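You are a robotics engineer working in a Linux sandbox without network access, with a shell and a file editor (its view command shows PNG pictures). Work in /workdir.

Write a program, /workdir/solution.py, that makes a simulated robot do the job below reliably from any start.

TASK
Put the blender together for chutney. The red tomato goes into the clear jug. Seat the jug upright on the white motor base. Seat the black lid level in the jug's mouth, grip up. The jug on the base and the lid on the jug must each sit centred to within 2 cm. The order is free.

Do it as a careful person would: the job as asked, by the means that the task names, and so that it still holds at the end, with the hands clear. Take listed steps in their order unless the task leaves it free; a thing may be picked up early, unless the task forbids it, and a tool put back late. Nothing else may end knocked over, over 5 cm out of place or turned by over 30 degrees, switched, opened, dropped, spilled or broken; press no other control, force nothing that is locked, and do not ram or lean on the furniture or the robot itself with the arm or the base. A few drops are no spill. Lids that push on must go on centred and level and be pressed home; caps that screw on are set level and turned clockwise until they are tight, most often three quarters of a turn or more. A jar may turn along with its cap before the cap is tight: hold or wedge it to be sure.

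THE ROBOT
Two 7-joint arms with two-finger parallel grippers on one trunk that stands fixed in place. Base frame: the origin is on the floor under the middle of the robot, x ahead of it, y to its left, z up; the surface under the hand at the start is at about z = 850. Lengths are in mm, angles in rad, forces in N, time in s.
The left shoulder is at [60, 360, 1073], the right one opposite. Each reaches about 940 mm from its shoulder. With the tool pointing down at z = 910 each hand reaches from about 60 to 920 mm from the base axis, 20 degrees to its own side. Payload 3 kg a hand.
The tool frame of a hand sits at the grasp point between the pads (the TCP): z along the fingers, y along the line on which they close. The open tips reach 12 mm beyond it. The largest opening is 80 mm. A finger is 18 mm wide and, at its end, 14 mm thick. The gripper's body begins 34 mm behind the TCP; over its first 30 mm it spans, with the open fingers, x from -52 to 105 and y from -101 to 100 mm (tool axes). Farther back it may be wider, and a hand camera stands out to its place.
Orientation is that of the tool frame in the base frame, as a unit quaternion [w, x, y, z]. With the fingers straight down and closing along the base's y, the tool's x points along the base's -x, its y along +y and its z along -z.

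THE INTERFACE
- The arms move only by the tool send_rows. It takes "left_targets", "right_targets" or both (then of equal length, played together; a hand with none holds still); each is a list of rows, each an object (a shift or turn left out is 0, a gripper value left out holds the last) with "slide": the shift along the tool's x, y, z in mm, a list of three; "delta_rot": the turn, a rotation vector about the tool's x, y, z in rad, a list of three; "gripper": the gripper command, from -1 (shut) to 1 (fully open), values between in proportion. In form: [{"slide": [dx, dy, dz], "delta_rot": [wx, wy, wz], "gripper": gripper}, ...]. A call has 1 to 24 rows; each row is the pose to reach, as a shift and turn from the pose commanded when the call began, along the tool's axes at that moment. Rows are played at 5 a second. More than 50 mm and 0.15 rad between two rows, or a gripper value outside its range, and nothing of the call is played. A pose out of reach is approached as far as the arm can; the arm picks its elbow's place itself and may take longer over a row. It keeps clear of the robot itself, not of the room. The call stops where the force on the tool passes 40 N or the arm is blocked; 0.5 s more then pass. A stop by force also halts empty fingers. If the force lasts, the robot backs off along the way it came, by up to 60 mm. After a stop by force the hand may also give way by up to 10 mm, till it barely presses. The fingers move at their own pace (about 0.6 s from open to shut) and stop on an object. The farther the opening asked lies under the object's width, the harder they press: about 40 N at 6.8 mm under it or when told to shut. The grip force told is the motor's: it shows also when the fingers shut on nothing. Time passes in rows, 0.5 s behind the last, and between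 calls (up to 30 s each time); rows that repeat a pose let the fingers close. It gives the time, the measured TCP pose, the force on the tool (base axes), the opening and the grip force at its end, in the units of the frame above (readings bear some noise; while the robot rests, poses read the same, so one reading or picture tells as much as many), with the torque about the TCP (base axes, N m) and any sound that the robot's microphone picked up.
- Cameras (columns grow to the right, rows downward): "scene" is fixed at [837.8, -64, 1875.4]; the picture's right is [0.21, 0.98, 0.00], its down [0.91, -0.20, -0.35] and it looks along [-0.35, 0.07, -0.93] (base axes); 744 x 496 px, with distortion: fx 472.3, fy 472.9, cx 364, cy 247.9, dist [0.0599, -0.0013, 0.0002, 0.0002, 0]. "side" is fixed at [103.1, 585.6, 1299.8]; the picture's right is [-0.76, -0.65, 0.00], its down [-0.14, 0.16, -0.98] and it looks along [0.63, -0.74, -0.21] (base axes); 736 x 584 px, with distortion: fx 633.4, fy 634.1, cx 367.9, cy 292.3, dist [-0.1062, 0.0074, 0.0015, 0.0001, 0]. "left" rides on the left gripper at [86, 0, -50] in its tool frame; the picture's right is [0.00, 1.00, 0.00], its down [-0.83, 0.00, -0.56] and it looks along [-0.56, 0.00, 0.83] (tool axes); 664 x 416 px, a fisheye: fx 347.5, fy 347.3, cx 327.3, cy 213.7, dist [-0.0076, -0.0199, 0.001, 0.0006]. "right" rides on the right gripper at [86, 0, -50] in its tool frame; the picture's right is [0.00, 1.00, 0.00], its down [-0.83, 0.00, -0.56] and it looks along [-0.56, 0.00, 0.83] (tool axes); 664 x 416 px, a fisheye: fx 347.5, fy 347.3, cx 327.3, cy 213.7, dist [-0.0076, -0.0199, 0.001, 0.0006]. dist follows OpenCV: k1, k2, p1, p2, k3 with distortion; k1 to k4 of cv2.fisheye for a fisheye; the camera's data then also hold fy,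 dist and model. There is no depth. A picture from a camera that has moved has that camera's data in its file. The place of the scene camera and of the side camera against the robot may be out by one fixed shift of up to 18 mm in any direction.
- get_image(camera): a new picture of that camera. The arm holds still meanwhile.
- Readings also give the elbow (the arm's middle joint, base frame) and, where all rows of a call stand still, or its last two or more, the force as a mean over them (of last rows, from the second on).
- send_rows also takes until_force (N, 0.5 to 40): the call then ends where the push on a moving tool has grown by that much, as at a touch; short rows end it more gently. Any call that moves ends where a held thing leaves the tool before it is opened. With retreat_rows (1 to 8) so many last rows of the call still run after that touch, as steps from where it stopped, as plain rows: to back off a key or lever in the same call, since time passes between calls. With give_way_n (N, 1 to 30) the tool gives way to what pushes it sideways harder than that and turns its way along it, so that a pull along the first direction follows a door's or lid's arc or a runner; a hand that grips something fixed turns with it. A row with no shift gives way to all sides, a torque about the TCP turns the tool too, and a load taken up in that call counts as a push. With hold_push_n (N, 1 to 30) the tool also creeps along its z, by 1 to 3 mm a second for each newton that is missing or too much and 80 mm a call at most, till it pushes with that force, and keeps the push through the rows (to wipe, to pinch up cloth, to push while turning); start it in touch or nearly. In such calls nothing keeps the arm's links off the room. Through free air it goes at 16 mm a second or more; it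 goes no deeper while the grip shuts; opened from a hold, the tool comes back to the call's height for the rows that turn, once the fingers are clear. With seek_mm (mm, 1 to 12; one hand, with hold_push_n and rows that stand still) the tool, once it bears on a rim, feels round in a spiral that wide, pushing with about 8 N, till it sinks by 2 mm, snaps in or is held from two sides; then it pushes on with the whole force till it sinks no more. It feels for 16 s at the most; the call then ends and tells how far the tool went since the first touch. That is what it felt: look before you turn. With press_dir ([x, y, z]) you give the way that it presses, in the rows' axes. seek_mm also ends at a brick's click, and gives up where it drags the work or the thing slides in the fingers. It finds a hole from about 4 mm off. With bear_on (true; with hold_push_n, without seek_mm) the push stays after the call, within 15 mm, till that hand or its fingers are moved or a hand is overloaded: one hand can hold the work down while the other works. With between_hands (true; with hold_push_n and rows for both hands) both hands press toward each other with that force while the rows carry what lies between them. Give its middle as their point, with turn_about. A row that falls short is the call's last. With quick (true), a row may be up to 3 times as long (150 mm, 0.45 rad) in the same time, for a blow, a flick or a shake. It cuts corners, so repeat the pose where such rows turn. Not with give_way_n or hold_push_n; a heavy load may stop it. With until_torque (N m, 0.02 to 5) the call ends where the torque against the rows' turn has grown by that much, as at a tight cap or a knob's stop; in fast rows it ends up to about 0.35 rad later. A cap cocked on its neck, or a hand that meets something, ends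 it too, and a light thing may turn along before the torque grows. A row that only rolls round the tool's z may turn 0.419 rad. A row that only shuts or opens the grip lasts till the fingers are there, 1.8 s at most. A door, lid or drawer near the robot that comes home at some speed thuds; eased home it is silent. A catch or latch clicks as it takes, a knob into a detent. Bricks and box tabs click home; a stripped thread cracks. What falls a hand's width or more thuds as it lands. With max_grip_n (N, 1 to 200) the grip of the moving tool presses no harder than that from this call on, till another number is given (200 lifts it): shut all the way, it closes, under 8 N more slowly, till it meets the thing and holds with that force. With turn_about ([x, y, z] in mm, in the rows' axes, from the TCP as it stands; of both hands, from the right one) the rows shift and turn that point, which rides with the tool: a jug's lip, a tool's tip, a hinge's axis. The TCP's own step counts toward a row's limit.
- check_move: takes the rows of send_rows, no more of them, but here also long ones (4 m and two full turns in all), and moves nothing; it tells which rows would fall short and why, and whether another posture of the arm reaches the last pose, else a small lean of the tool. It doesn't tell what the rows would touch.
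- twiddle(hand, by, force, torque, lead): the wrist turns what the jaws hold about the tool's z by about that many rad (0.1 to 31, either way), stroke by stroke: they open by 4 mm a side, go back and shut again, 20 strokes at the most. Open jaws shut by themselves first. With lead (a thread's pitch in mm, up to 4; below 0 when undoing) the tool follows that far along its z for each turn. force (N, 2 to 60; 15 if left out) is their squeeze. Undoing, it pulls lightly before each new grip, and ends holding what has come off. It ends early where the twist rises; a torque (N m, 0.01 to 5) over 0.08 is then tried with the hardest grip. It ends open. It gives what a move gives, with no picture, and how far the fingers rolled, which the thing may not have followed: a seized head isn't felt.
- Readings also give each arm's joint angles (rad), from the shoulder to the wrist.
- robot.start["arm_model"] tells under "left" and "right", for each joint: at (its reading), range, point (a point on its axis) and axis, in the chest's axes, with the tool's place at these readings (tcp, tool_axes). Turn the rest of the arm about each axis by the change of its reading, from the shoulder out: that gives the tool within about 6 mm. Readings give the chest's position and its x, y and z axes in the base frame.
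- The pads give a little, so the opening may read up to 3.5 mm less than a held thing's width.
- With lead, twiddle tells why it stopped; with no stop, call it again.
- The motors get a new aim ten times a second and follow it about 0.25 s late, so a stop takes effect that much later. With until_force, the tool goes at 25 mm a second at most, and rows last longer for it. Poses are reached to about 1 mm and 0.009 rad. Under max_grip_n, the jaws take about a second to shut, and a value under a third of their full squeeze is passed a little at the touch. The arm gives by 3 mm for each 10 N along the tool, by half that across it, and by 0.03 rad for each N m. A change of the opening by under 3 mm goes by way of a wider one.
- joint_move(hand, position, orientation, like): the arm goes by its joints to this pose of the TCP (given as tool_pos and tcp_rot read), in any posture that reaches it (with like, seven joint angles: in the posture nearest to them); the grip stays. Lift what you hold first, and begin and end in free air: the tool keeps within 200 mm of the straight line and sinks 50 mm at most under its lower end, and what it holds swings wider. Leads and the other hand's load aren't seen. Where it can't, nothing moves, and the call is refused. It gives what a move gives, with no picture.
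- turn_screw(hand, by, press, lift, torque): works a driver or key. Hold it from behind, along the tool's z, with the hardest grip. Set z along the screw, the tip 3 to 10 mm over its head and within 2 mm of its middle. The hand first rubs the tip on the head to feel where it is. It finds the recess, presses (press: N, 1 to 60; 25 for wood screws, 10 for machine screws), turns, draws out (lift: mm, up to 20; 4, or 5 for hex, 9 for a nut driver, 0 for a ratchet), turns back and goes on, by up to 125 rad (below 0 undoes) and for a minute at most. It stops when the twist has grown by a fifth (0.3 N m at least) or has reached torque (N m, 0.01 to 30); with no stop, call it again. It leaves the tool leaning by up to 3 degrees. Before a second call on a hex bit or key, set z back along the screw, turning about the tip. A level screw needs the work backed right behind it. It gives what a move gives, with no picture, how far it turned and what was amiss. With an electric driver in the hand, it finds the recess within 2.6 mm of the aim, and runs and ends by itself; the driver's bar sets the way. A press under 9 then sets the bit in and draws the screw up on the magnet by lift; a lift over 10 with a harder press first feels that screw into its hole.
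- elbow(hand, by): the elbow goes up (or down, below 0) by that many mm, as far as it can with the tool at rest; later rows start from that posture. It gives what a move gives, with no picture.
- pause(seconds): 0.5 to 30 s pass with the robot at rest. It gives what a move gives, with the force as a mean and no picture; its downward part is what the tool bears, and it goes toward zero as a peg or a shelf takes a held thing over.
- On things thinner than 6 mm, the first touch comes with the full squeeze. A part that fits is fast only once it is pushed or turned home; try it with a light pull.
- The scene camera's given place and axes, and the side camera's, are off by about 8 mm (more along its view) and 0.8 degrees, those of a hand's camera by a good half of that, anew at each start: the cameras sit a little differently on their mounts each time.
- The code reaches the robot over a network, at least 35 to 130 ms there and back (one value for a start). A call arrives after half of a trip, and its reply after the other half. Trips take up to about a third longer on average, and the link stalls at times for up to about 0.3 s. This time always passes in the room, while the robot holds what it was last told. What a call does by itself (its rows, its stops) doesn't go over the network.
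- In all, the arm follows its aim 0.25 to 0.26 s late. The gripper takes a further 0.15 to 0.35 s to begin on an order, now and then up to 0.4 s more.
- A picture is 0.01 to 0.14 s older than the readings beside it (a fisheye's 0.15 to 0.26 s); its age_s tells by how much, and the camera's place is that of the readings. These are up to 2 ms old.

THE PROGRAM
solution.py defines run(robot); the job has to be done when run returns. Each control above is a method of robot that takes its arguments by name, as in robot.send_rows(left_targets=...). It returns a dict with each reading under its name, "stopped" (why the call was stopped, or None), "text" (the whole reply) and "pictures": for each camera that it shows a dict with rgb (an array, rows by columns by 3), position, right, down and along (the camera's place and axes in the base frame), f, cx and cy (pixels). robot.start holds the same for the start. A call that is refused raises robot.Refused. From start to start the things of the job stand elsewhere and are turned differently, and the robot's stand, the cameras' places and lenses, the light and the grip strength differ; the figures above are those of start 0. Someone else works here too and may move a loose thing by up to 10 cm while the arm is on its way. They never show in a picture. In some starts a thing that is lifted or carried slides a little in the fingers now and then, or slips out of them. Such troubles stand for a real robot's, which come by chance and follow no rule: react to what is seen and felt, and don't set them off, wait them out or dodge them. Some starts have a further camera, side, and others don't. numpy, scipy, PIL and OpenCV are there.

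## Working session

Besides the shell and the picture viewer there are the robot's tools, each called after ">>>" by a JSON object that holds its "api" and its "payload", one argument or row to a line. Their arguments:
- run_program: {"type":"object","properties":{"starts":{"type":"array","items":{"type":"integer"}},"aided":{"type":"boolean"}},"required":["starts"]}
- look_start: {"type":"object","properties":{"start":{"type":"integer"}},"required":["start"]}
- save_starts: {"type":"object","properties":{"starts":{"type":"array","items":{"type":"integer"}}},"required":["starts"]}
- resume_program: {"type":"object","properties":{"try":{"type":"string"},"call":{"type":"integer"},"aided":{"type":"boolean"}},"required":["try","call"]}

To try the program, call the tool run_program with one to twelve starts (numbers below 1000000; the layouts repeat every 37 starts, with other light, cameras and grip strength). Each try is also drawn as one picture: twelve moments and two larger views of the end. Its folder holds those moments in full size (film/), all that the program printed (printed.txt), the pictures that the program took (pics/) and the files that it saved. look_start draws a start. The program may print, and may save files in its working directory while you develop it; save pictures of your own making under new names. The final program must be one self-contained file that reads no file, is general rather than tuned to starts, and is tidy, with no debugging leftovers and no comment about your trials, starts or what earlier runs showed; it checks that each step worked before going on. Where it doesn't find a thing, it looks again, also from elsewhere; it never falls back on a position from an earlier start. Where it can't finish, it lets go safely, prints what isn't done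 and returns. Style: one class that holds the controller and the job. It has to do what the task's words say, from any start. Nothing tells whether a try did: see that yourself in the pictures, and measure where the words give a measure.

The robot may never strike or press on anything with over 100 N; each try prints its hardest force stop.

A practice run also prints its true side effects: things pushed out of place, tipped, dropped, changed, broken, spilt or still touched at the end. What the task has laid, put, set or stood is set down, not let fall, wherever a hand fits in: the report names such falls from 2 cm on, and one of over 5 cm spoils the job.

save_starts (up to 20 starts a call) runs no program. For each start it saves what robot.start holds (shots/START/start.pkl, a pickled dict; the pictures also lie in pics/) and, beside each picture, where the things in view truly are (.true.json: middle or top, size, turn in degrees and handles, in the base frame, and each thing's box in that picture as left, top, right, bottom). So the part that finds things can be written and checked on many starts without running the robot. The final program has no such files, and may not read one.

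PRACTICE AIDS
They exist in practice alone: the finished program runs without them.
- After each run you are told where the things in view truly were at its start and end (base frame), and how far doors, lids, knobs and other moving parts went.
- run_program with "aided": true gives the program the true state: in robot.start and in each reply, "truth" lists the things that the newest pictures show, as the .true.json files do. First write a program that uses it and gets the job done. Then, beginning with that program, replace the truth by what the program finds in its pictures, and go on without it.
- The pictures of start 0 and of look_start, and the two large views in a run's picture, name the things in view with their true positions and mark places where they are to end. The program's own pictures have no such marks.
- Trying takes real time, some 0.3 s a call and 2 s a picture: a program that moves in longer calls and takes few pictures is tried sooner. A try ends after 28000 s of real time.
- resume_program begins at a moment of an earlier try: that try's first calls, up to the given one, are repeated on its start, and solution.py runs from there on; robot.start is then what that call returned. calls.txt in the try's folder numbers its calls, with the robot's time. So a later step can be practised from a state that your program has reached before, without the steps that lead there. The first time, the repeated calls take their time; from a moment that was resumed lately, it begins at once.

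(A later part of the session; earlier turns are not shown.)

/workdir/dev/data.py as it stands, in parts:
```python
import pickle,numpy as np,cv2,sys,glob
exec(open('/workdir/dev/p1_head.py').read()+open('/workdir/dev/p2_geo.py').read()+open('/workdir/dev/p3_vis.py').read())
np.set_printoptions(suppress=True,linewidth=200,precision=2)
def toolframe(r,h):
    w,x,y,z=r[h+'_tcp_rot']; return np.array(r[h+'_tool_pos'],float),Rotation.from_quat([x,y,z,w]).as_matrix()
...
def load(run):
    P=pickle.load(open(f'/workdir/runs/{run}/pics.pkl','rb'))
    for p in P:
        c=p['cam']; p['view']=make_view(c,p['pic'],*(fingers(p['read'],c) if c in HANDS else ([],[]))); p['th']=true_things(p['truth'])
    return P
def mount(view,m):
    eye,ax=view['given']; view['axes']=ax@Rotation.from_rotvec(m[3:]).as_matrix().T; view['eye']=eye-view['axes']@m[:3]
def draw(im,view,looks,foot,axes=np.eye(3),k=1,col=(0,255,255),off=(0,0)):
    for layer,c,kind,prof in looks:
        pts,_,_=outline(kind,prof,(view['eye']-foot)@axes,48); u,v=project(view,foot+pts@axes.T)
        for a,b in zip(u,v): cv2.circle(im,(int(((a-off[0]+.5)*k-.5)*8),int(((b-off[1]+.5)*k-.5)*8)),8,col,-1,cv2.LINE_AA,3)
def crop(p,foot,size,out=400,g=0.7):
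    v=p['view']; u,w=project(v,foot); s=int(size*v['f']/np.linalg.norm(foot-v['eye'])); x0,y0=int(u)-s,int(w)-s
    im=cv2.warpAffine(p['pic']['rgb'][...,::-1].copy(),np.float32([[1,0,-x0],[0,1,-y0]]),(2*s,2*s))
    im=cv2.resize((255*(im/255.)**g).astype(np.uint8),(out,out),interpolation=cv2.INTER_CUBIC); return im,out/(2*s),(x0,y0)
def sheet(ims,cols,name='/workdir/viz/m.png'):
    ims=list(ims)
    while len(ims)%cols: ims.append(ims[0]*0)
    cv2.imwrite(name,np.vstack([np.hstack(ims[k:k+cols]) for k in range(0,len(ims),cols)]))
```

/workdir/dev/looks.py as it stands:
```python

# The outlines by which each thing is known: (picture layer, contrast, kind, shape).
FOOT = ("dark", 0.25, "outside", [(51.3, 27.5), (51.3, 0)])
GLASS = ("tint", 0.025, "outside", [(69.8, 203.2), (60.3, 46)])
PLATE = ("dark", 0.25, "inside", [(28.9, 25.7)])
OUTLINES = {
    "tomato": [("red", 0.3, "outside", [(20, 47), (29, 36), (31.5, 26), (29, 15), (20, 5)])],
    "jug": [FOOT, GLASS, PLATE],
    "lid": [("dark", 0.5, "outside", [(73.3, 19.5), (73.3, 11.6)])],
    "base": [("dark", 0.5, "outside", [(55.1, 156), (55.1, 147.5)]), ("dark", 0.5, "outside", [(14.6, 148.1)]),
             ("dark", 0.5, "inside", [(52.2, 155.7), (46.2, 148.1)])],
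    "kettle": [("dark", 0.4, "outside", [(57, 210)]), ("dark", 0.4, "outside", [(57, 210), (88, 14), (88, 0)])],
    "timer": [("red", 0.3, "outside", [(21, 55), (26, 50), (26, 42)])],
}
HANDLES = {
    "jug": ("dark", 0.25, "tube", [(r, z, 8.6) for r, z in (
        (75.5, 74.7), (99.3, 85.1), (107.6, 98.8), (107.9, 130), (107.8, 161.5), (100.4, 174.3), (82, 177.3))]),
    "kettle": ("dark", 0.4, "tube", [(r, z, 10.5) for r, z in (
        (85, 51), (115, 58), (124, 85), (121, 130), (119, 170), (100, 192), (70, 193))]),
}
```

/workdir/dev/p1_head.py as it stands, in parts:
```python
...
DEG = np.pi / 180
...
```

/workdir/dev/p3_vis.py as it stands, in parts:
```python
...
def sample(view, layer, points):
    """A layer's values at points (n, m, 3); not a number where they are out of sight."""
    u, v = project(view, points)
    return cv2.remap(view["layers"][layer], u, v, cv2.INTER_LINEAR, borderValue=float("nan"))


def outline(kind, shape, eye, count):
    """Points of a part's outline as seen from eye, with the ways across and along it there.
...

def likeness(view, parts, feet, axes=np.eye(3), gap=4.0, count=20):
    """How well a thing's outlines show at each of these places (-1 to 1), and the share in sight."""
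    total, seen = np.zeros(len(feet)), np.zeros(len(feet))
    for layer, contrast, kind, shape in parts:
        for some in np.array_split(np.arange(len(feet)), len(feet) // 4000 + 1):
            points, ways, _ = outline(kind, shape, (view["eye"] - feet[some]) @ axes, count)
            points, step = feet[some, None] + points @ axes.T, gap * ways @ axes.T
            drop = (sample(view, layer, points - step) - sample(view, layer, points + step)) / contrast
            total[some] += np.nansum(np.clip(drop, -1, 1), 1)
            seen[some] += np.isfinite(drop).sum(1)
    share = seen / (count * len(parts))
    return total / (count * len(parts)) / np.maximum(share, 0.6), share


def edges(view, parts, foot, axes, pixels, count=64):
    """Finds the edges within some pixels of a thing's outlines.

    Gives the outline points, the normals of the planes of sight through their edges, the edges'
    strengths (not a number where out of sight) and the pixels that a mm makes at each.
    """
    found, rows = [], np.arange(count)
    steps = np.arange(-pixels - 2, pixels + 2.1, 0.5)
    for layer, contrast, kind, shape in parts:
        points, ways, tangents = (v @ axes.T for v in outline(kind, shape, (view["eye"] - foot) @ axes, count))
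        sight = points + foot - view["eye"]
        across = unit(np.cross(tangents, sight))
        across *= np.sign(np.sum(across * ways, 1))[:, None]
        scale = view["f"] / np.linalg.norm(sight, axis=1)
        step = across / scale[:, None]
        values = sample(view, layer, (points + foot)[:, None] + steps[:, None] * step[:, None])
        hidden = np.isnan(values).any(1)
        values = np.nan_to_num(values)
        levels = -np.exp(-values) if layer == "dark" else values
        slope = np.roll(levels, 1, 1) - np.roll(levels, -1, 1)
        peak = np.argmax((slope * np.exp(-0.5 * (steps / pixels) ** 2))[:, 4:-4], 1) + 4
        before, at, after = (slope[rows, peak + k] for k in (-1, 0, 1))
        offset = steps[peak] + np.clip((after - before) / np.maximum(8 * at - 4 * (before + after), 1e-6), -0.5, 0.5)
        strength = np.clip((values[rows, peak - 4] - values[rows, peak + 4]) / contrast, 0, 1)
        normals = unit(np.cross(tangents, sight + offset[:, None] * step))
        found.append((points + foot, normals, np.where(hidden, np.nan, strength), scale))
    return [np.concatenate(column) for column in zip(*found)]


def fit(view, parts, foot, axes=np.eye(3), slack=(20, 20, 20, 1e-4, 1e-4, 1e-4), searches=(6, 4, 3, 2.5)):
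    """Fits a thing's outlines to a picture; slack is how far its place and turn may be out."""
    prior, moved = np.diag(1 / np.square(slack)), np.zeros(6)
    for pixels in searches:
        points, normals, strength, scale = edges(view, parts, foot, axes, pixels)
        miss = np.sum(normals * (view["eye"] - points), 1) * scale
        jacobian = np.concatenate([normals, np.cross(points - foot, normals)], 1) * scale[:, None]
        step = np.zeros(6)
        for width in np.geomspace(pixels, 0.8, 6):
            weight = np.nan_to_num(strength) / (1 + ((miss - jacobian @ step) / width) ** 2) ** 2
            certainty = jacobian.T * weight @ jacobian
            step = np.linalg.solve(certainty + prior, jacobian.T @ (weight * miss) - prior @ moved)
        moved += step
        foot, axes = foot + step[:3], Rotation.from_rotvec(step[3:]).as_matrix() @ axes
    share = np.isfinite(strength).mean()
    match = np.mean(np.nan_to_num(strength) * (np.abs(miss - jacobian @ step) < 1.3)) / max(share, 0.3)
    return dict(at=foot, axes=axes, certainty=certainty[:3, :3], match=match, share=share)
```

```bash
cd /workdir/dev; python3 - <<'EOF'
s=open('p3_vis.py').read()
a=s.index('def likeness('); b=s.index('def edges(')
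s=s[:a]+'''def likeness(view, parts, feet, axes, gap, count=24):
    """How well the parts' outlines show (-1 to 1) for each of these places and turns of a thing."""
    eyes, to_base = ((view["eye"] - feet)[:, None] @ axes)[:, 0], np.swapaxes(axes, -1, -2)
    drops = []
    for layer, contrast, kind, shape in parts:
        points, ways, _ = outline(kind, shape, eyes, count)
        points, step = feet[:, None] + points @ to_base, gap * ways @ to_base
        drops.append((sample(view, layer, points - step) - sample(view, layer, points + step)) / contrast)
    drops = np.clip(np.concatenate(drops, 1), -1, 1)
    return np.nansum(drops, 1) / np.maximum(np.isfinite(drops).sum(1), 0.6 * drops.shape[1])


def hunt(view, parts, foot, axes, pivot, spread):
    """Tries shifts, and turns about the pivot, of about this spread; gives the pose that shows best."""
    random = np.random.default_rng(0)
    size = 150 * int(np.sum(np.array(spread) > [4, 4, 4, 0.01, 0.01, 0.01]) + 1)
    moves = random.normal(size=(4 * size, 6))
    moves[0] = 0
    for scatter, gap in zip(np.geomspace(0.5, 0.04, 12), np.geomspace(5, 1.5, 12)):
        turns = Rotation.from_rotvec((moves * spread)[:, 3:]).as_matrix()
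        feet = pivot + turns @ (foot - pivot) + (moves * spread)[:, :3]
        order = np.argsort(0.004 * np.square(moves).sum(1) - likeness(view, parts, feet, turns @ axes, gap))
        best = moves[order[:size // 20]]
        moves = np.vstack([best, np.repeat(best, 19, 0) + scatter * random.normal(size=(19 * len(best), 6))])
    return feet[order[0]], turns[order[0]] @ axes


'''+s[b:s.index('def fit(')]+'''def fit(view, parts, foot, axes, slack):
    """Fits a thing's pose to the edges near its outlines; slack is how far the pose may be out."""
    prior, moved = np.diag(1 / np.square(slack)), np.zeros(6)
    for pixels in (6, 4, 3, 2.5):
        points, normals, strength, scale = edges(view, parts, foot, axes, pixels)
        miss = np.sum(normals * (view["eye"] - points), 1) * scale
        jacobian = np.concatenate([normals, np.cross(points - foot, normals)], 1) * scale[:, None]
        step = np.zeros(6)
        for width in np.geomspace(pixels, 1, 6):
            weight = 0.2 * np.nan_to_num(strength) / (1 + ((miss - jacobian @ step) / width) ** 2) ** 2
            certainty = jacobian.T * weight @ jacobian + prior
            step = np.linalg.solve(certainty, jacobian.T @ (weight * miss) - prior @ moved)
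        moved += step
        foot, axes = foot + step[:3], Rotation.from_rotvec(step[3:]).as_matrix() @ axes
    share = np.isfinite(strength).mean()
    close = np.abs(miss - jacobian @ step) < 1 + 0.6 * scale
    return dict(at=foot, axes=axes, doubt=np.linalg.inv(certainty)[:3, :3],
                match=np.mean(np.nan_to_num(strength) * close) / max(share, 0.5))
'''
open('p3_vis.py','w').write(s)
EOF
cat > t8.py <<'EOF'
from data import *
exec(open('looks.py').read())
import time
M=pickle.load(open('mounts.pkl','rb'))
INNER=('dark',.25,'inside',[(49.3,26.6),(50.2,4.5)])
def ang(a,b): return (Rotation.from_matrix(a@b.T).as_rotvec()/DEG)
for r in ['015_start%d'%k for k in (1,2,3,4,5,18)]:
    P=load(r); print(r)
    h='right'; tp,ta=toolframe(P[11]['read'],h); f0,a0=P[10]['th']['jug']; rel=((f0-tp)@ta,ta.T@a0)
    for k in (12,13,14,16,17,18):
        p=P[k]; v=p['view']; mount(v,M[r,h]); tp,ta=toolframe(p['read'],h); foot,ax=tp+ta@rel[0],ta@rel[1]; tf,tx=p['th']['jug']; line=f'  {k} guess {foot-tf}'
        for parts in ([FOOT,GLASS,HANDLES['jug']],[FOOT,INNER,GLASS,HANDLES['jug']]):
            t=time.time(); g=hunt(v,parts,foot,ax,tp,(2,2,4,.08,.08,.08)); f=fit(v,parts,*g,(3,3,3,.02,.02,.02))
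            line+=f" | {(f['at']-tf).round(1)} {ang(f['axes'],tx).round(1)} m{f['match']:.2f}"
        print(line,f'{time.time()-t:.2f}s')
EOF
export OMP_NUM_THREADS=1; python3 t8.py
```

```text
015_start1
  12 guess [-0.2   6.76  0.58] | [ 0.2  0.2 -0.6] [ 0.2 -0.3  0.6] m0.89 | [ 0.2  0.2 -0.6] [ 0.2 -0.3  0.6] m0.83 0.09s
  13 guess [-1.28  6.64  0.82] | [-0.6  0.5 -0.6] [ 0.2  0.  -0.3] m0.83 | [-0.5  0.4 -0.4] [ 0.2 -0.1 -0.3] m0.79 0.09s
  14 guess [-1.18  6.12  1.02] | [-0.1 -0.5  0.3] [-0.  -0.2 -0.4] m0.85 | [-3.8  3.6 -0.7] [ 0.7  1.6 -1.6] m0.61 0.09s
  16 guess [-0.12  7.33  1.33] | [0.6 0.5 0.3] [ 0.2 -0.2 -0. ] m0.79 | [ 0.8  0.9 -0.1] [ 0.3 -0.2 -0.1] m0.61 0.09s
  17 guess [-0.83  6.81  1.63] | [-0.   0.1  0.8] [ 0.2 -0.2 -0.2] m0.78 | [-0.6  0.3  0.5] [ 0.1  0.2 -0.3] m0.61 0.09s
  18 guess [-0.24  7.43  1.42] | [0.9 0.3 0.5] [ 0.2 -0.3 -0.1] m0.78 | [-1.2  0.8  0.9] [ 0.3  0.4 -0.4] m0.60 0.09s
015_start2
  12 guess [17.99 13.94  5.3 ] | [ 0.3 -0.5  0.5] [ 0.5 -0.5  0.7] m0.72 | [ 0.3 -0.4  0.2] [ 0.4 -0.4  0.7] m0.66 0.09s
  13 guess [17.94 14.24  6.61] | [-0.3 -0.5  0.4] [ 0.1 -0.1  0.2] m0.76 | [-0.3 -0.5  0.4] [ 0.1 -0.1  0.2] m0.72 0.09s
  14 guess [ 7.64 18.66  6.15] | [ 0.9 -0.5  0.8] [ 0.4 -0.7  0.4] m0.68 | [ 0.9 -0.4  0.7] [ 0.3 -0.6  0.4] m0.55 0.09s
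  16 guess [ 6.8  18.73  8.12] | [-0.4 -1.   0.5] [-0.  -0.1  0.4] m0.69 | [-2.  -7.   2.6] [-1.1 -0.4  1.4] m0.48 0.09s
  17 guess [ 7.63 18.83  7.92] | [ 0.2 -1.  -0.2] [ 0.  -0.5  0.4] m0.70 | [-0.8 -6.2  1.7] [-0.2 -1.3  1.6] m0.49 0.09s
  18 guess [ 7.19 18.41  8.51] | [-0.1 -0.9  0.7] [-0.  -0.2  0.2] m0.68 | [-1.  -4.   1.8] [-0.6 -0.4  0.8] m0.52 0.09s
015_start3
  12 guess [15.14  8.88  5.36] | [-0.2  0.   0.9] [ 0.4 -0.3  0.7] m0.84 | [-0.2  0.1  0.7] [ 0.4 -0.2  0.6] m0.73 0.09s
  13 guess [16.2   8.9   5.22] | [ 0.5 -0.4  0.3] [-0.3 -0.3 -0.6] m0.82 | [ 0.5 -0.3  0. ] [-0.4 -0.1 -0.6] m0.74 0.09s
  14 guess [16.13  8.67  5.38] | [ 0.6 -0.6  0.3] [ 0.1 -0.3  0.3] m0.72 | [ 0.7 -0.7  0.3] [ 0.1 -0.3  0.3] m0.60 0.09s
  16 guess [17.84 10.38  7.99] | [ 0.3 -0.7  0.1] [-0.2 -0.2 -0.1] m0.75 | [ 0.3 -0.7  0.1] [-0.1 -0.2 -0.1] m0.57 0.09s
  17 guess [19.38 12.55  9.93] | [0.2 0.2 0.3] [ 0.2 -0.2 -0.4] m0.74 | [ 0.1 -0.1  0.4] [-0.  -0.1 -0.4] m0.56 0.09s
  18 guess [16.06  9.5   8.47] | [-0.3 -0.4  0.6] [-0.1  0.1 -0.3] m0.72 | [-0.1 -0.   0.3] [ 0.3 -0.2 -0.2] m0.55 0.09s
015_start4
  12 guess [0.38 8.51 2.37] | [ 0.3 -0.3  0.5] [ 0.  -0.2  0.7] m0.86 | [ 0.2 -0.3  0.4] [-0.  -0.1  0.6] m0.78 0.09s
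  13 guess [ 1.16 10.28  2.99] | [ 0.5 -0.2  0.1] [ 0.1 -0.3  0.5] m0.81 | [ 0.5 -0.2  0.3] [ 0.1 -0.4  0.5] m0.76 0.09s
  14 guess [ 0.85 10.76  2.89] | [-0.4 -0.2  0.4] [ 0.1 -0.3  0.4] m0.79 | [-0.3 -0.3  0.6] [ 0.4 -0.4  0.6] m0.62 0.09s
  16 guess [ 1.64 11.06  3.3 ] | [ 0.3 -0.3 -0.2] [ 0.4 -0.4  0.4] m0.78 | [ 0.2 -0.2 -0.2] [ 0.3 -0.4  0.3] m0.58 0.09s
  17 guess [ 1.9  11.7   3.62] | [ 0.6  0.2 -0. ] [ 0.2 -0.3  0.2] m0.78 | [ 0.6  0.2 -0.1] [ 0.2 -0.3  0.2] m0.57 0.09s
  18 guess [ 2.1  11.97  4.3 ] | [-0.1  0.4  0.4] [ 0.4 -0.2  0.3] m0.76 | [-0.2  0.4  0.4] [ 0.3 -0.1  0.2] m0.57 0.09s
015_start5
  12 guess [20.6  15.7   6.24] | [ 0.1 -0.7  0.2] [-0.3 -0.3  0.1] m0.78 | [ 0.  -0.6  0.1] [-0.4 -0.2  0.1] m0.72 0.09s
  13 guess [20.77 15.8   6.71] | [-0.  -0.6 -0.1] [-0.2  0.   0. ] m0.77 | [-0.1 -0.6 -0.2] [-0.2  0.1  0.1] m0.73 0.09s
  14 guess [21.12 16.3   6.15] | [ 0.1 -0.  -0.5] [ 0.  0. -0.] m0.74 | [ 0.2 -0.  -0.5] [0. 0. 0.] m0.63 0.09s
  16 guess [20.62 15.46 11.07] | [-0.   0.2  0.6] [ 0.1 -0.3 -0.1] m0.76 | [ 0.5 -5.8  2.5] [-0.3 -1.5  1.6] m0.50 0.10s
  17 guess [19.99 16.19 10.38] | [-0.3  0.8  0.2] [ 0.6 -0.1  0. ] m0.74 | [-2.2 -6.5  2.7] [-0.5 -0.6  1.3] m0.52 0.09s
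  18 guess [20.05 16.08 11.45] | [-0.3 -0.1  0.7] [ 0.2 -0.1 -0.2] m0.73 | [-1.5 -4.8  2.2] [-0.7 -0.3  0.7] m0.51 0.09s
015_start18
  12 guess [-0.81 -4.74  0.43] | [0.9 0.1 0.3] [ 0.  -0.2  0.4] m0.61 | [ 0.8 -0.1  0.1] [ 0.  -0.3  2. ] m0.60 0.10s
  13 guess [-1.13 -4.64  0.29] | [ 0.9 -0.  -0.2] [ 0.1 -0.2  3.3] m0.57 | [ 0.9 -0.1 -0.3] [ 0.2 -0.4  2.5] m0.63 0.09s
  14 guess [-1.21 -4.75  0.11] | [-2.6 -6.6 -9.8] [-1.5  0.6  4.2] m0.49 | [10.1 -4.6 -3.6] [-0.8 -3.5 -3. ] m0.27 0.09s
  16 guess [-1.76 -5.14  0.9 ] | [-2.8 -5.7 -7.7] [-1.7  0.5  3.2] m0.43 | [-2.9 -6.  -8.3] [-1.6  0.4  0.8] m0.34 0.09s
  17 guess [-2.2  -5.54  0.82] | [-3.8 -7.  -9.3] [-1.7  0.7  1.8] m0.44 | [-3.5 -6.6 -8.6] [-1.6  0.3  0.5] m0.34 0.09s
  18 guess [-1.1  -4.73  0.73] | [4.  4.2 8.8] [ 1.4 -0.7  2.5] m0.45 | [3.5 3.9 1.8] [ 1.4 -1.1  3.1] m0.35 0.09s
```

```bash
cd /workdir/dev; cat > t9.py <<'EOF'
from data import *
exec(open('looks.py').read())
M=pickle.load(open('mounts.pkl','rb'))
def ang(a,b): return (np.cross(b[:,2],a[:,2])/DEG)[:2]
for r in ['015_start%d'%k for k in (1,3,5,18)]:
    P=load(r); print(r); h='right'
    for k in (23,24,25,26,28,29,30,31):
        p=P[k]; v=p['view']; mount(v,M[r,h]); tp,ta=toolframe(p['read'],h); tf,tx=p['th']['lid']; parts=OUTLINES['lid']
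        g=hunt(v,parts,tf+[3,-3,2],tx,tp,(4,4,3,.03,.03,0)); f=fit(v,parts,*g,(5,5,5,.03,.03,.001)); f2=fit(v,parts,g[0],tx,(5,5,5,.001,.001,.001))
        print(f"  lid {k} {p['tag']:8s} {(f['at']-tf).round(1)} {ang(f['axes'],tx).round(1)} m{f['match']:.2f} sd{np.sqrt(np.diag(f['doubt']))} | {(f2['at']-tf).round(1)} m{f2['match']:.2f} true tilt {p['truth']['blender lid']['tilt']}")
    for k in (19,20,21,22,23,25,26,27,31,32):
        p=P[k]; v=p['view']
        if p['cam']==h: mount(v,M[r,h])
        tf,tx=p['th']['jug']; parts=[FOOT,GLASS,HANDLES['jug']]; s=4 if p['cam']==h else 14
        g=hunt(v,parts,tf+[3,-3,2],tx,tf,(s,s,s*.7,.05,.05,.08)); f=fit(v,parts,*g,(5,5,5,.03,.03,.03))
        print(f"  jug {k} {p['cam']} {(f['at']-tf).round(1)} {ang(f['axes'],tx).round(1)} rim {(f['at']+205*f['axes'][:,2]-tf-205*tx[:,2]).round(1)} m{f['match']:.2f} sd{np.sqrt(np.diag(f['doubt']))}")
EOF
export OMP_NUM_THREADS=1; python3 t9.py
```

```text
015_start1
  lid 23 clear    [ 0.5  0.4 -0. ] [0.7 0.5] m1.00 sd[0.46 0.41 0.94] | [0.4 0.4 0. ] m1.00 true tilt 0
  lid 24 lid top  [ 0.8  0.3 -0.2] [0.6 0.5] m0.94 sd[0.77 0.66 0.91] | [ 0.7  0.5 -0.3] m0.94 true tilt 0
  lid 25 shut     [ 0.2 -0.1  0.5] [0.8 0.6] m0.99 sd[0.66 0.66 0.56] | [0.1 0.2 0.4] m0.99 true tilt 0
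  lid 26 over     [ 0.1 -0.2  0.2] [0.5 0.7] m0.97 sd[0.67 0.67 0.59] | [-0.2 -0.   0.1] m0.97 true tilt 0
  lid 28 touch    [ 0.7 -0.   0.2] [0.4 0.4] m0.99 sd[0.67 0.66 0.56] | [0.6 0.1 0.2] m0.99 true tilt 0
  lid 29 pressed  [0.4 0.3 0. ] [0.5 0.6] m0.99 sd[0.69 0.67 0.57] | [ 0.2  0.4 -0.1] m0.99 true tilt 0
  lid 30 pressed  [ 1.2  0.3 -0.3] [0.1 3.7] m0.85 sd[0.94 0.58 1.56] | [ 0.4  0.4 -0.3] m0.89 true tilt 0
  lid 31 pressed  [ 1.   0.6 -0.6] [ 0.  -0.2] m1.00 sd[0.78 0.35 0.97] | [ 0.9  0.6 -0.4] m1.00 true tilt 0
  jug 19 right [ 0.5 -0.6 -0. ] [-0.  -0.1] rim [ 0.  -0.5 -0. ] m0.77 sd[0.58 0.68 0.52]
  jug 20 scene [16.5  9.   6.8] [2.  1.3] rim [21.   1.9  6.7] m0.60 sd[1.91 1.73 4.55]
  jug 21 right [ 0.4  0.2 -0.7] [-0.   0.2] rim [ 1.   0.2 -0.7] m0.64 sd[1.2  0.79 1.1 ]
  jug 22 right [-8.3  0.2  3.1] [-2.8  1.7] rim [-2.3 10.3  2.8] m0.47 sd[1.62 0.81 2.38]
  jug 23 right [ 3. -3.  2.] [0. 0.] rim [ 3. -3.  2.] m0.00 sd[5. 5. 5.]
  jug 25 right [-4.3  0.6  5.3] [1.6 6.6] rim [19.5 -5.   3.8] m0.55 sd[2.3  0.99 3.22]
  jug 26 right [ 8.9 -9.9  4. ] [-2.2 -0.9] rim [ 5.5 -1.9  3.8] m0.20 sd[1.24 1.65 2.  ]
  jug 27 scene [-10.1  -8.6  -0.5] [-3.9 -6.9] rim [-34.8   5.3  -2.4] m0.29 sd[2.17 2.54 4.62]
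  jug 31 right [-6.1  0.3  3.7] [0.4 5.4] rim [13.2 -1.1  2.8] m0.30 sd[0.85 0.89 1.62]
  jug 32 scene [15.2  9.3  2.1] [3.9 1.9] rim [22.1 -4.8  1.5] m0.42 sd[1.99 1.97 4.54]
015_start3
  lid 23 clear    [ 0.2 -0.9 -0. ] [0.6 0.4] m0.91 sd[0.31 0.34 0.68] | [ 0.1 -0.8  0.2] m0.91 true tilt 0
  lid 24 lid top  [ 0.3 -0.6  0.6] [1.1 1.1] m0.97 sd[0.46 0.52 0.63] | [ 0.3 -0.4  0.4] m0.97 true tilt 0
  lid 25 shut     [ 0.2 -1.1 -0.4] [0. 0.] m0.95 sd[0.39 0.48 0.47] | [ 0.2 -1.1 -0.4] m0.95 true tilt 0
  lid 26 over     [-0.1 -0.8 -0.2] [0.4 1.1] m0.93 sd[0.41 0.52 0.45] | [-0.3 -0.7 -0.2] m0.94 true tilt 0
  lid 28 touch    [ 0.1 -0.6  0.1] [-0.8  0.2] m0.90 sd[0.4  0.5  0.51] | [-0.  -0.9  0.2] m0.89 true tilt 0
  lid 29 pressed  [ 0.1 -0.1 -0.1] [-1.1 -0.2] m0.91 sd[0.39 0.49 0.5 ] | [ 0.1 -0.5 -0. ] m0.90 true tilt 0
  lid 30 pressed  [ 0.7 -0.5 -0.5] [-1. -2.] m0.90 sd[0.47 0.41 1.05] | [ 0.6 -0.6 -0.3] m0.88 true tilt 0
  lid 31 pressed  [ 0.4 -0.2 -1. ] [0.3 0.3] m0.84 sd[0.76 0.75 1.84] | [ 0.5 -0.3 -0.8] m0.84 true tilt 0
  jug 19 right [ 0.2 -4.2  4.5] [ 2. -2.] rim [ -6.9 -11.4   4.2] m0.77 sd[0.53 0.59 0.49]
  jug 20 scene [-1.9  5.2  0.1] [ 0.2 -0.3] rim [-2.9  4.4  0.1] m0.44 sd[2.27 1.56 4.29]
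  jug 21 right [ 0.5  0.3 -1.9] [-0.5  1.5] rim [ 5.7  2.2 -2. ] m0.70 sd[0.89 0.83 0.94]
  jug 22 right [-5.4  1.5 -2.3] [3.5 0.6] rim [ -3.3 -11.   -2.7] m0.31 sd[2.47 1.2  3.32]
  jug 23 right [ 3. -3.  2.] [0. 0.] rim [ 3. -3.  2.] m0.00 sd[5. 5. 5.]
  jug 25 right [-8.7 -1.3  3.9] [-0.4  5.5] rim [11.1  0.3  2.9] m0.58 sd[1.75 0.78 2.95]
  jug 26 right [ 4.4 -0.5 -0.4] [-0.2 -1.5] rim [-0.9  0.2 -0.5] m0.20 sd[1.76 1.58 1.4 ]
  jug 27 scene [-6.8 10.  16. ] [ 3.  -0.6] rim [-9.  -0.9 15.7] m0.24 sd[2.64 1.47 4.21]
  jug 31 right [-5.8 -3.1  5.6] [-1.6  4.9] rim [11.8  2.6  4.7] m0.35 sd[0.81 1.07 2.26]
  jug 32 scene [-9.1  9.6 11.8] [1.4 0.5] rim [-7.2  4.5 11.7] m0.34 sd[2.27 1.27 4.25]
015_start5
  lid 23 clear    [-0.4  0.  -0.1] [0.1 0.7] m1.00 sd[0.29 0.34 0.74] | [-0.5  0.   0.2] m1.00 true tilt 0
  lid 24 lid top  [-0.4  0.4 -0.3] [-0.   0.5] m0.94 sd[0.4  0.41 0.88] | [-0.3  0.4 -0.5] m0.94 true tilt 0
  lid 25 shut     [-0.6  0.1 -0.2] [0.1 0.5] m1.00 sd[0.3  0.39 0.49] | [-0.7  0.1 -0.2] m1.00 true tilt 0
  lid 26 over     [-0.8  0.2  0. ] [0.3 0.3] m0.96 sd[0.31 0.4  0.49] | [-0.8  0.3 -0. ] m0.96 true tilt 0
  lid 28 touch    [-0.5  0.2  0. ] [-0.1  0.2] m0.96 sd[0.31 0.4  0.53] | [-0.5  0.2 -0. ] m0.96 true tilt 0
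  lid 29 pressed  [-0.2  0.3 -0.4] [-0.2  0.2] m0.96 sd[0.32 0.4  0.53] | [-0.2  0.2 -0.4] m0.96 true tilt 0
  lid 30 pressed  [-0.5 -0.  -0.2] [0.2 0.4] m0.94 sd[0.33 0.35 0.69] | [-0.6  0.  -0.1] m0.94 true tilt 0
  lid 31 pressed  [-0.3  0.3 -0.2] [-0.2  0.6] m0.99 sd[0.71 0.38 1.19] | [-0.1  0.3 -0.2] m0.99 true tilt 0
  jug 19 right [ 0.2 -0.6  1.2] [ 0.3 -0.6] rim [-1.8 -1.7  1.1] m0.77 sd[0.51 0.54 0.68]
  jug 20 scene [-1.7 -0.4 25.5] [-0.8  0.4] rim [-0.5  2.6 25.5] m0.60 sd[1.78 1.95 4.  ]
  jug 21 right [ 1.   0.6 -1.3] [-0.3  0.1] rim [ 1.4  1.6 -1.3] m0.75 sd[0.91 0.79 0.85]
  jug 22 right [-8.1 -0.3  0.3] [0.9 3.6] rim [ 4.6 -3.4 -0.2] m0.35 sd[1.86 0.97 3.76]
  jug 23 right [ 3. -3.  2.] [0. 0.] rim [ 3. -3.  2.] m0.00 sd[5. 5. 5.]
  jug 25 right [-9.4 -0.5  9.8] [0.4 3.7] rim [ 3.7 -2.   9.4] m0.54 sd[1.33 0.71 2.73]
  jug 26 right [ 7.3 -9.  -2. ] [-1.9 -1.7] rim [ 1.1 -2.2 -2.2] m0.31 sd[2.08 1.97 2.19]
  jug 27 scene [-2.1 -6.  -2.4] [1.1 8.6] rim [ 28.7 -10.   -4.8] m0.43 sd[1.57 1.88 4.08]
  jug 31 right [-6.4 -0.3  3.7] [0.6 6.5] rim [16.7 -2.3  2.4] m0.34 sd[0.94 1.06 3.55]
  jug 32 scene [-0.4 -2.4 -0.2] [4.6 5.7] rim [ 20.2 -18.9  -1.9] m0.55 sd[1.65 1.63 3.96]
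015_start18
  lid 23 clear    [-0.1 -0.6  0.1] [-0.1 -0.4] m1.00 sd[0.27 0.27 0.6 ] | [-0.2 -0.6  0.3] m1.00 true tilt 0
  lid 24 lid top  [-0.1 -0.5  0.3] [-0.6 -0.4] m1.00 sd[0.32 0.29 0.62] | [-0.3 -0.5  0. ] m1.00 true tilt 0
  lid 25 shut     [ 0.2 -0.4  0.4] [-0.5 -0.4] m1.00 sd[0.25 0.26 0.35] | [ 0.1 -0.5  0.4] m1.00 true tilt 0
  lid 26 over     [ 0.2 -0.2  0.1] [0.3 0. ] m0.94 sd[0.31 0.28 0.47] | [ 0.2 -0.2  0.1] m0.93 true tilt 0
  lid 28 touch    [0.6 0.2 0.4] [-1.4 -0.9] m0.93 sd[0.26 0.27 0.42] | [0.3 0.1 0.2] m0.93 true tilt 0
  lid 29 pressed  [0.4 0.1 0.1] [-0.6  0.2] m0.94 sd[0.26 0.28 0.42] | [ 0.3 -0.   0.1] m0.94 true tilt 0
  lid 30 pressed  [ 0.7 -0.3 -0.1] [-0.7 -0.5] m0.96 sd[0.22 0.26 0.52] | [ 0.7 -0.2  0.4] m0.95 true tilt 0
  lid 31 pressed  [ 0.9 -0.7 -3.1] [ 1.8 -0.2] m0.93 sd[1.27 0.75 2.17] | [ 0.3 -1.  -0.9] m0.99 true tilt 0
  jug 19 right [ 0.4 -0.   0.1] [ 0. -0.] rim [ 0.3 -0.1  0.1] m0.70 sd[0.52 0.56 0.37]
  jug 20 scene [-6.1 16.9 16.9] [-1.1 -2.6] rim [-15.5  20.8  16.7] m0.28 sd[1.23 1.83 4.29]
  jug 21 right [-1.   3.8  2.5] [0.3 0.4] rim [0.5 2.8 2.4] m0.61 sd[0.77 0.86 1.1 ]
  jug 22 right [ 1.6  1.8 -0.7] [-1.9 -3.2] rim [-9.9  8.6 -1.1] m0.21 sd[2.87 2.44 3.41]
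  jug 23 right [ 3. -3.  2.] [0. 0.] rim [ 3. -3.  2.] m0.00 sd[5. 5. 5.]
  jug 25 right [8.1 1.4 3.4] [-1.9 -1.5] rim [2.8 8.2 3.2] m0.10 sd[2.31 2.95 4.09]
  jug 26 right [ 3.  -6.1  1.9] [ 2.  -3.8] rim [-10.5 -13.2   1.4] m0.16 sd[2.43 2.15 1.13]
  jug 27 scene [-10.9  12.1   6.5] [-4.1  5.4] rim [ 8.5 26.7  5.1] m0.38 sd[1.12 1.83 4.2 ]
  jug 31 right [-6.6  4.5  7. ] [4.6 4.7] rim [ 10.3 -12.    5.6] m0.42 sd[0.91 0.83 2.33]
  jug 32 scene [-4.9 11.9 -0.5] [3.8 1. ] rim [-1.2 -1.8 -1. ] m0.48 sd[1.1  1.85 3.9 ]
```

```bash
cd /workdir/dev; cat > t10.py <<'EOF'
from data import *
exec(open('looks.py').read())
M=pickle.load(open('mounts.pkl','rb')); ims=[]
for r,k in (('015_start3',19),('015_start1',25),('015_start18',21),('015_start18',16),('015_start1',31),('015_start3',21)):
    P=load(r); p=P[k]; v=p['view']; mount(v,M[r,'right']); tf,tx=p['th']['jug']; parts=[FOOT,GLASS,HANDLES['jug']]
    g=hunt(v,parts,tf+[3,-3,2],tx,tf,(4,4,3,.05,.05,.08)); f=fit(v,parts,*g,(5,5,5,.03,.03,.03))
    im,kk,off=crop(p,tf+70*Z,130,620); draw(im,v,parts,tf,tx,kk,(0,255,0),off); draw(im,v,parts,f['at'],f['axes'],kk,(0,0,255),off); ims.append(im)
sheet(ims,3)
EOF
python3 t10.py
```

```text
(no output)
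```

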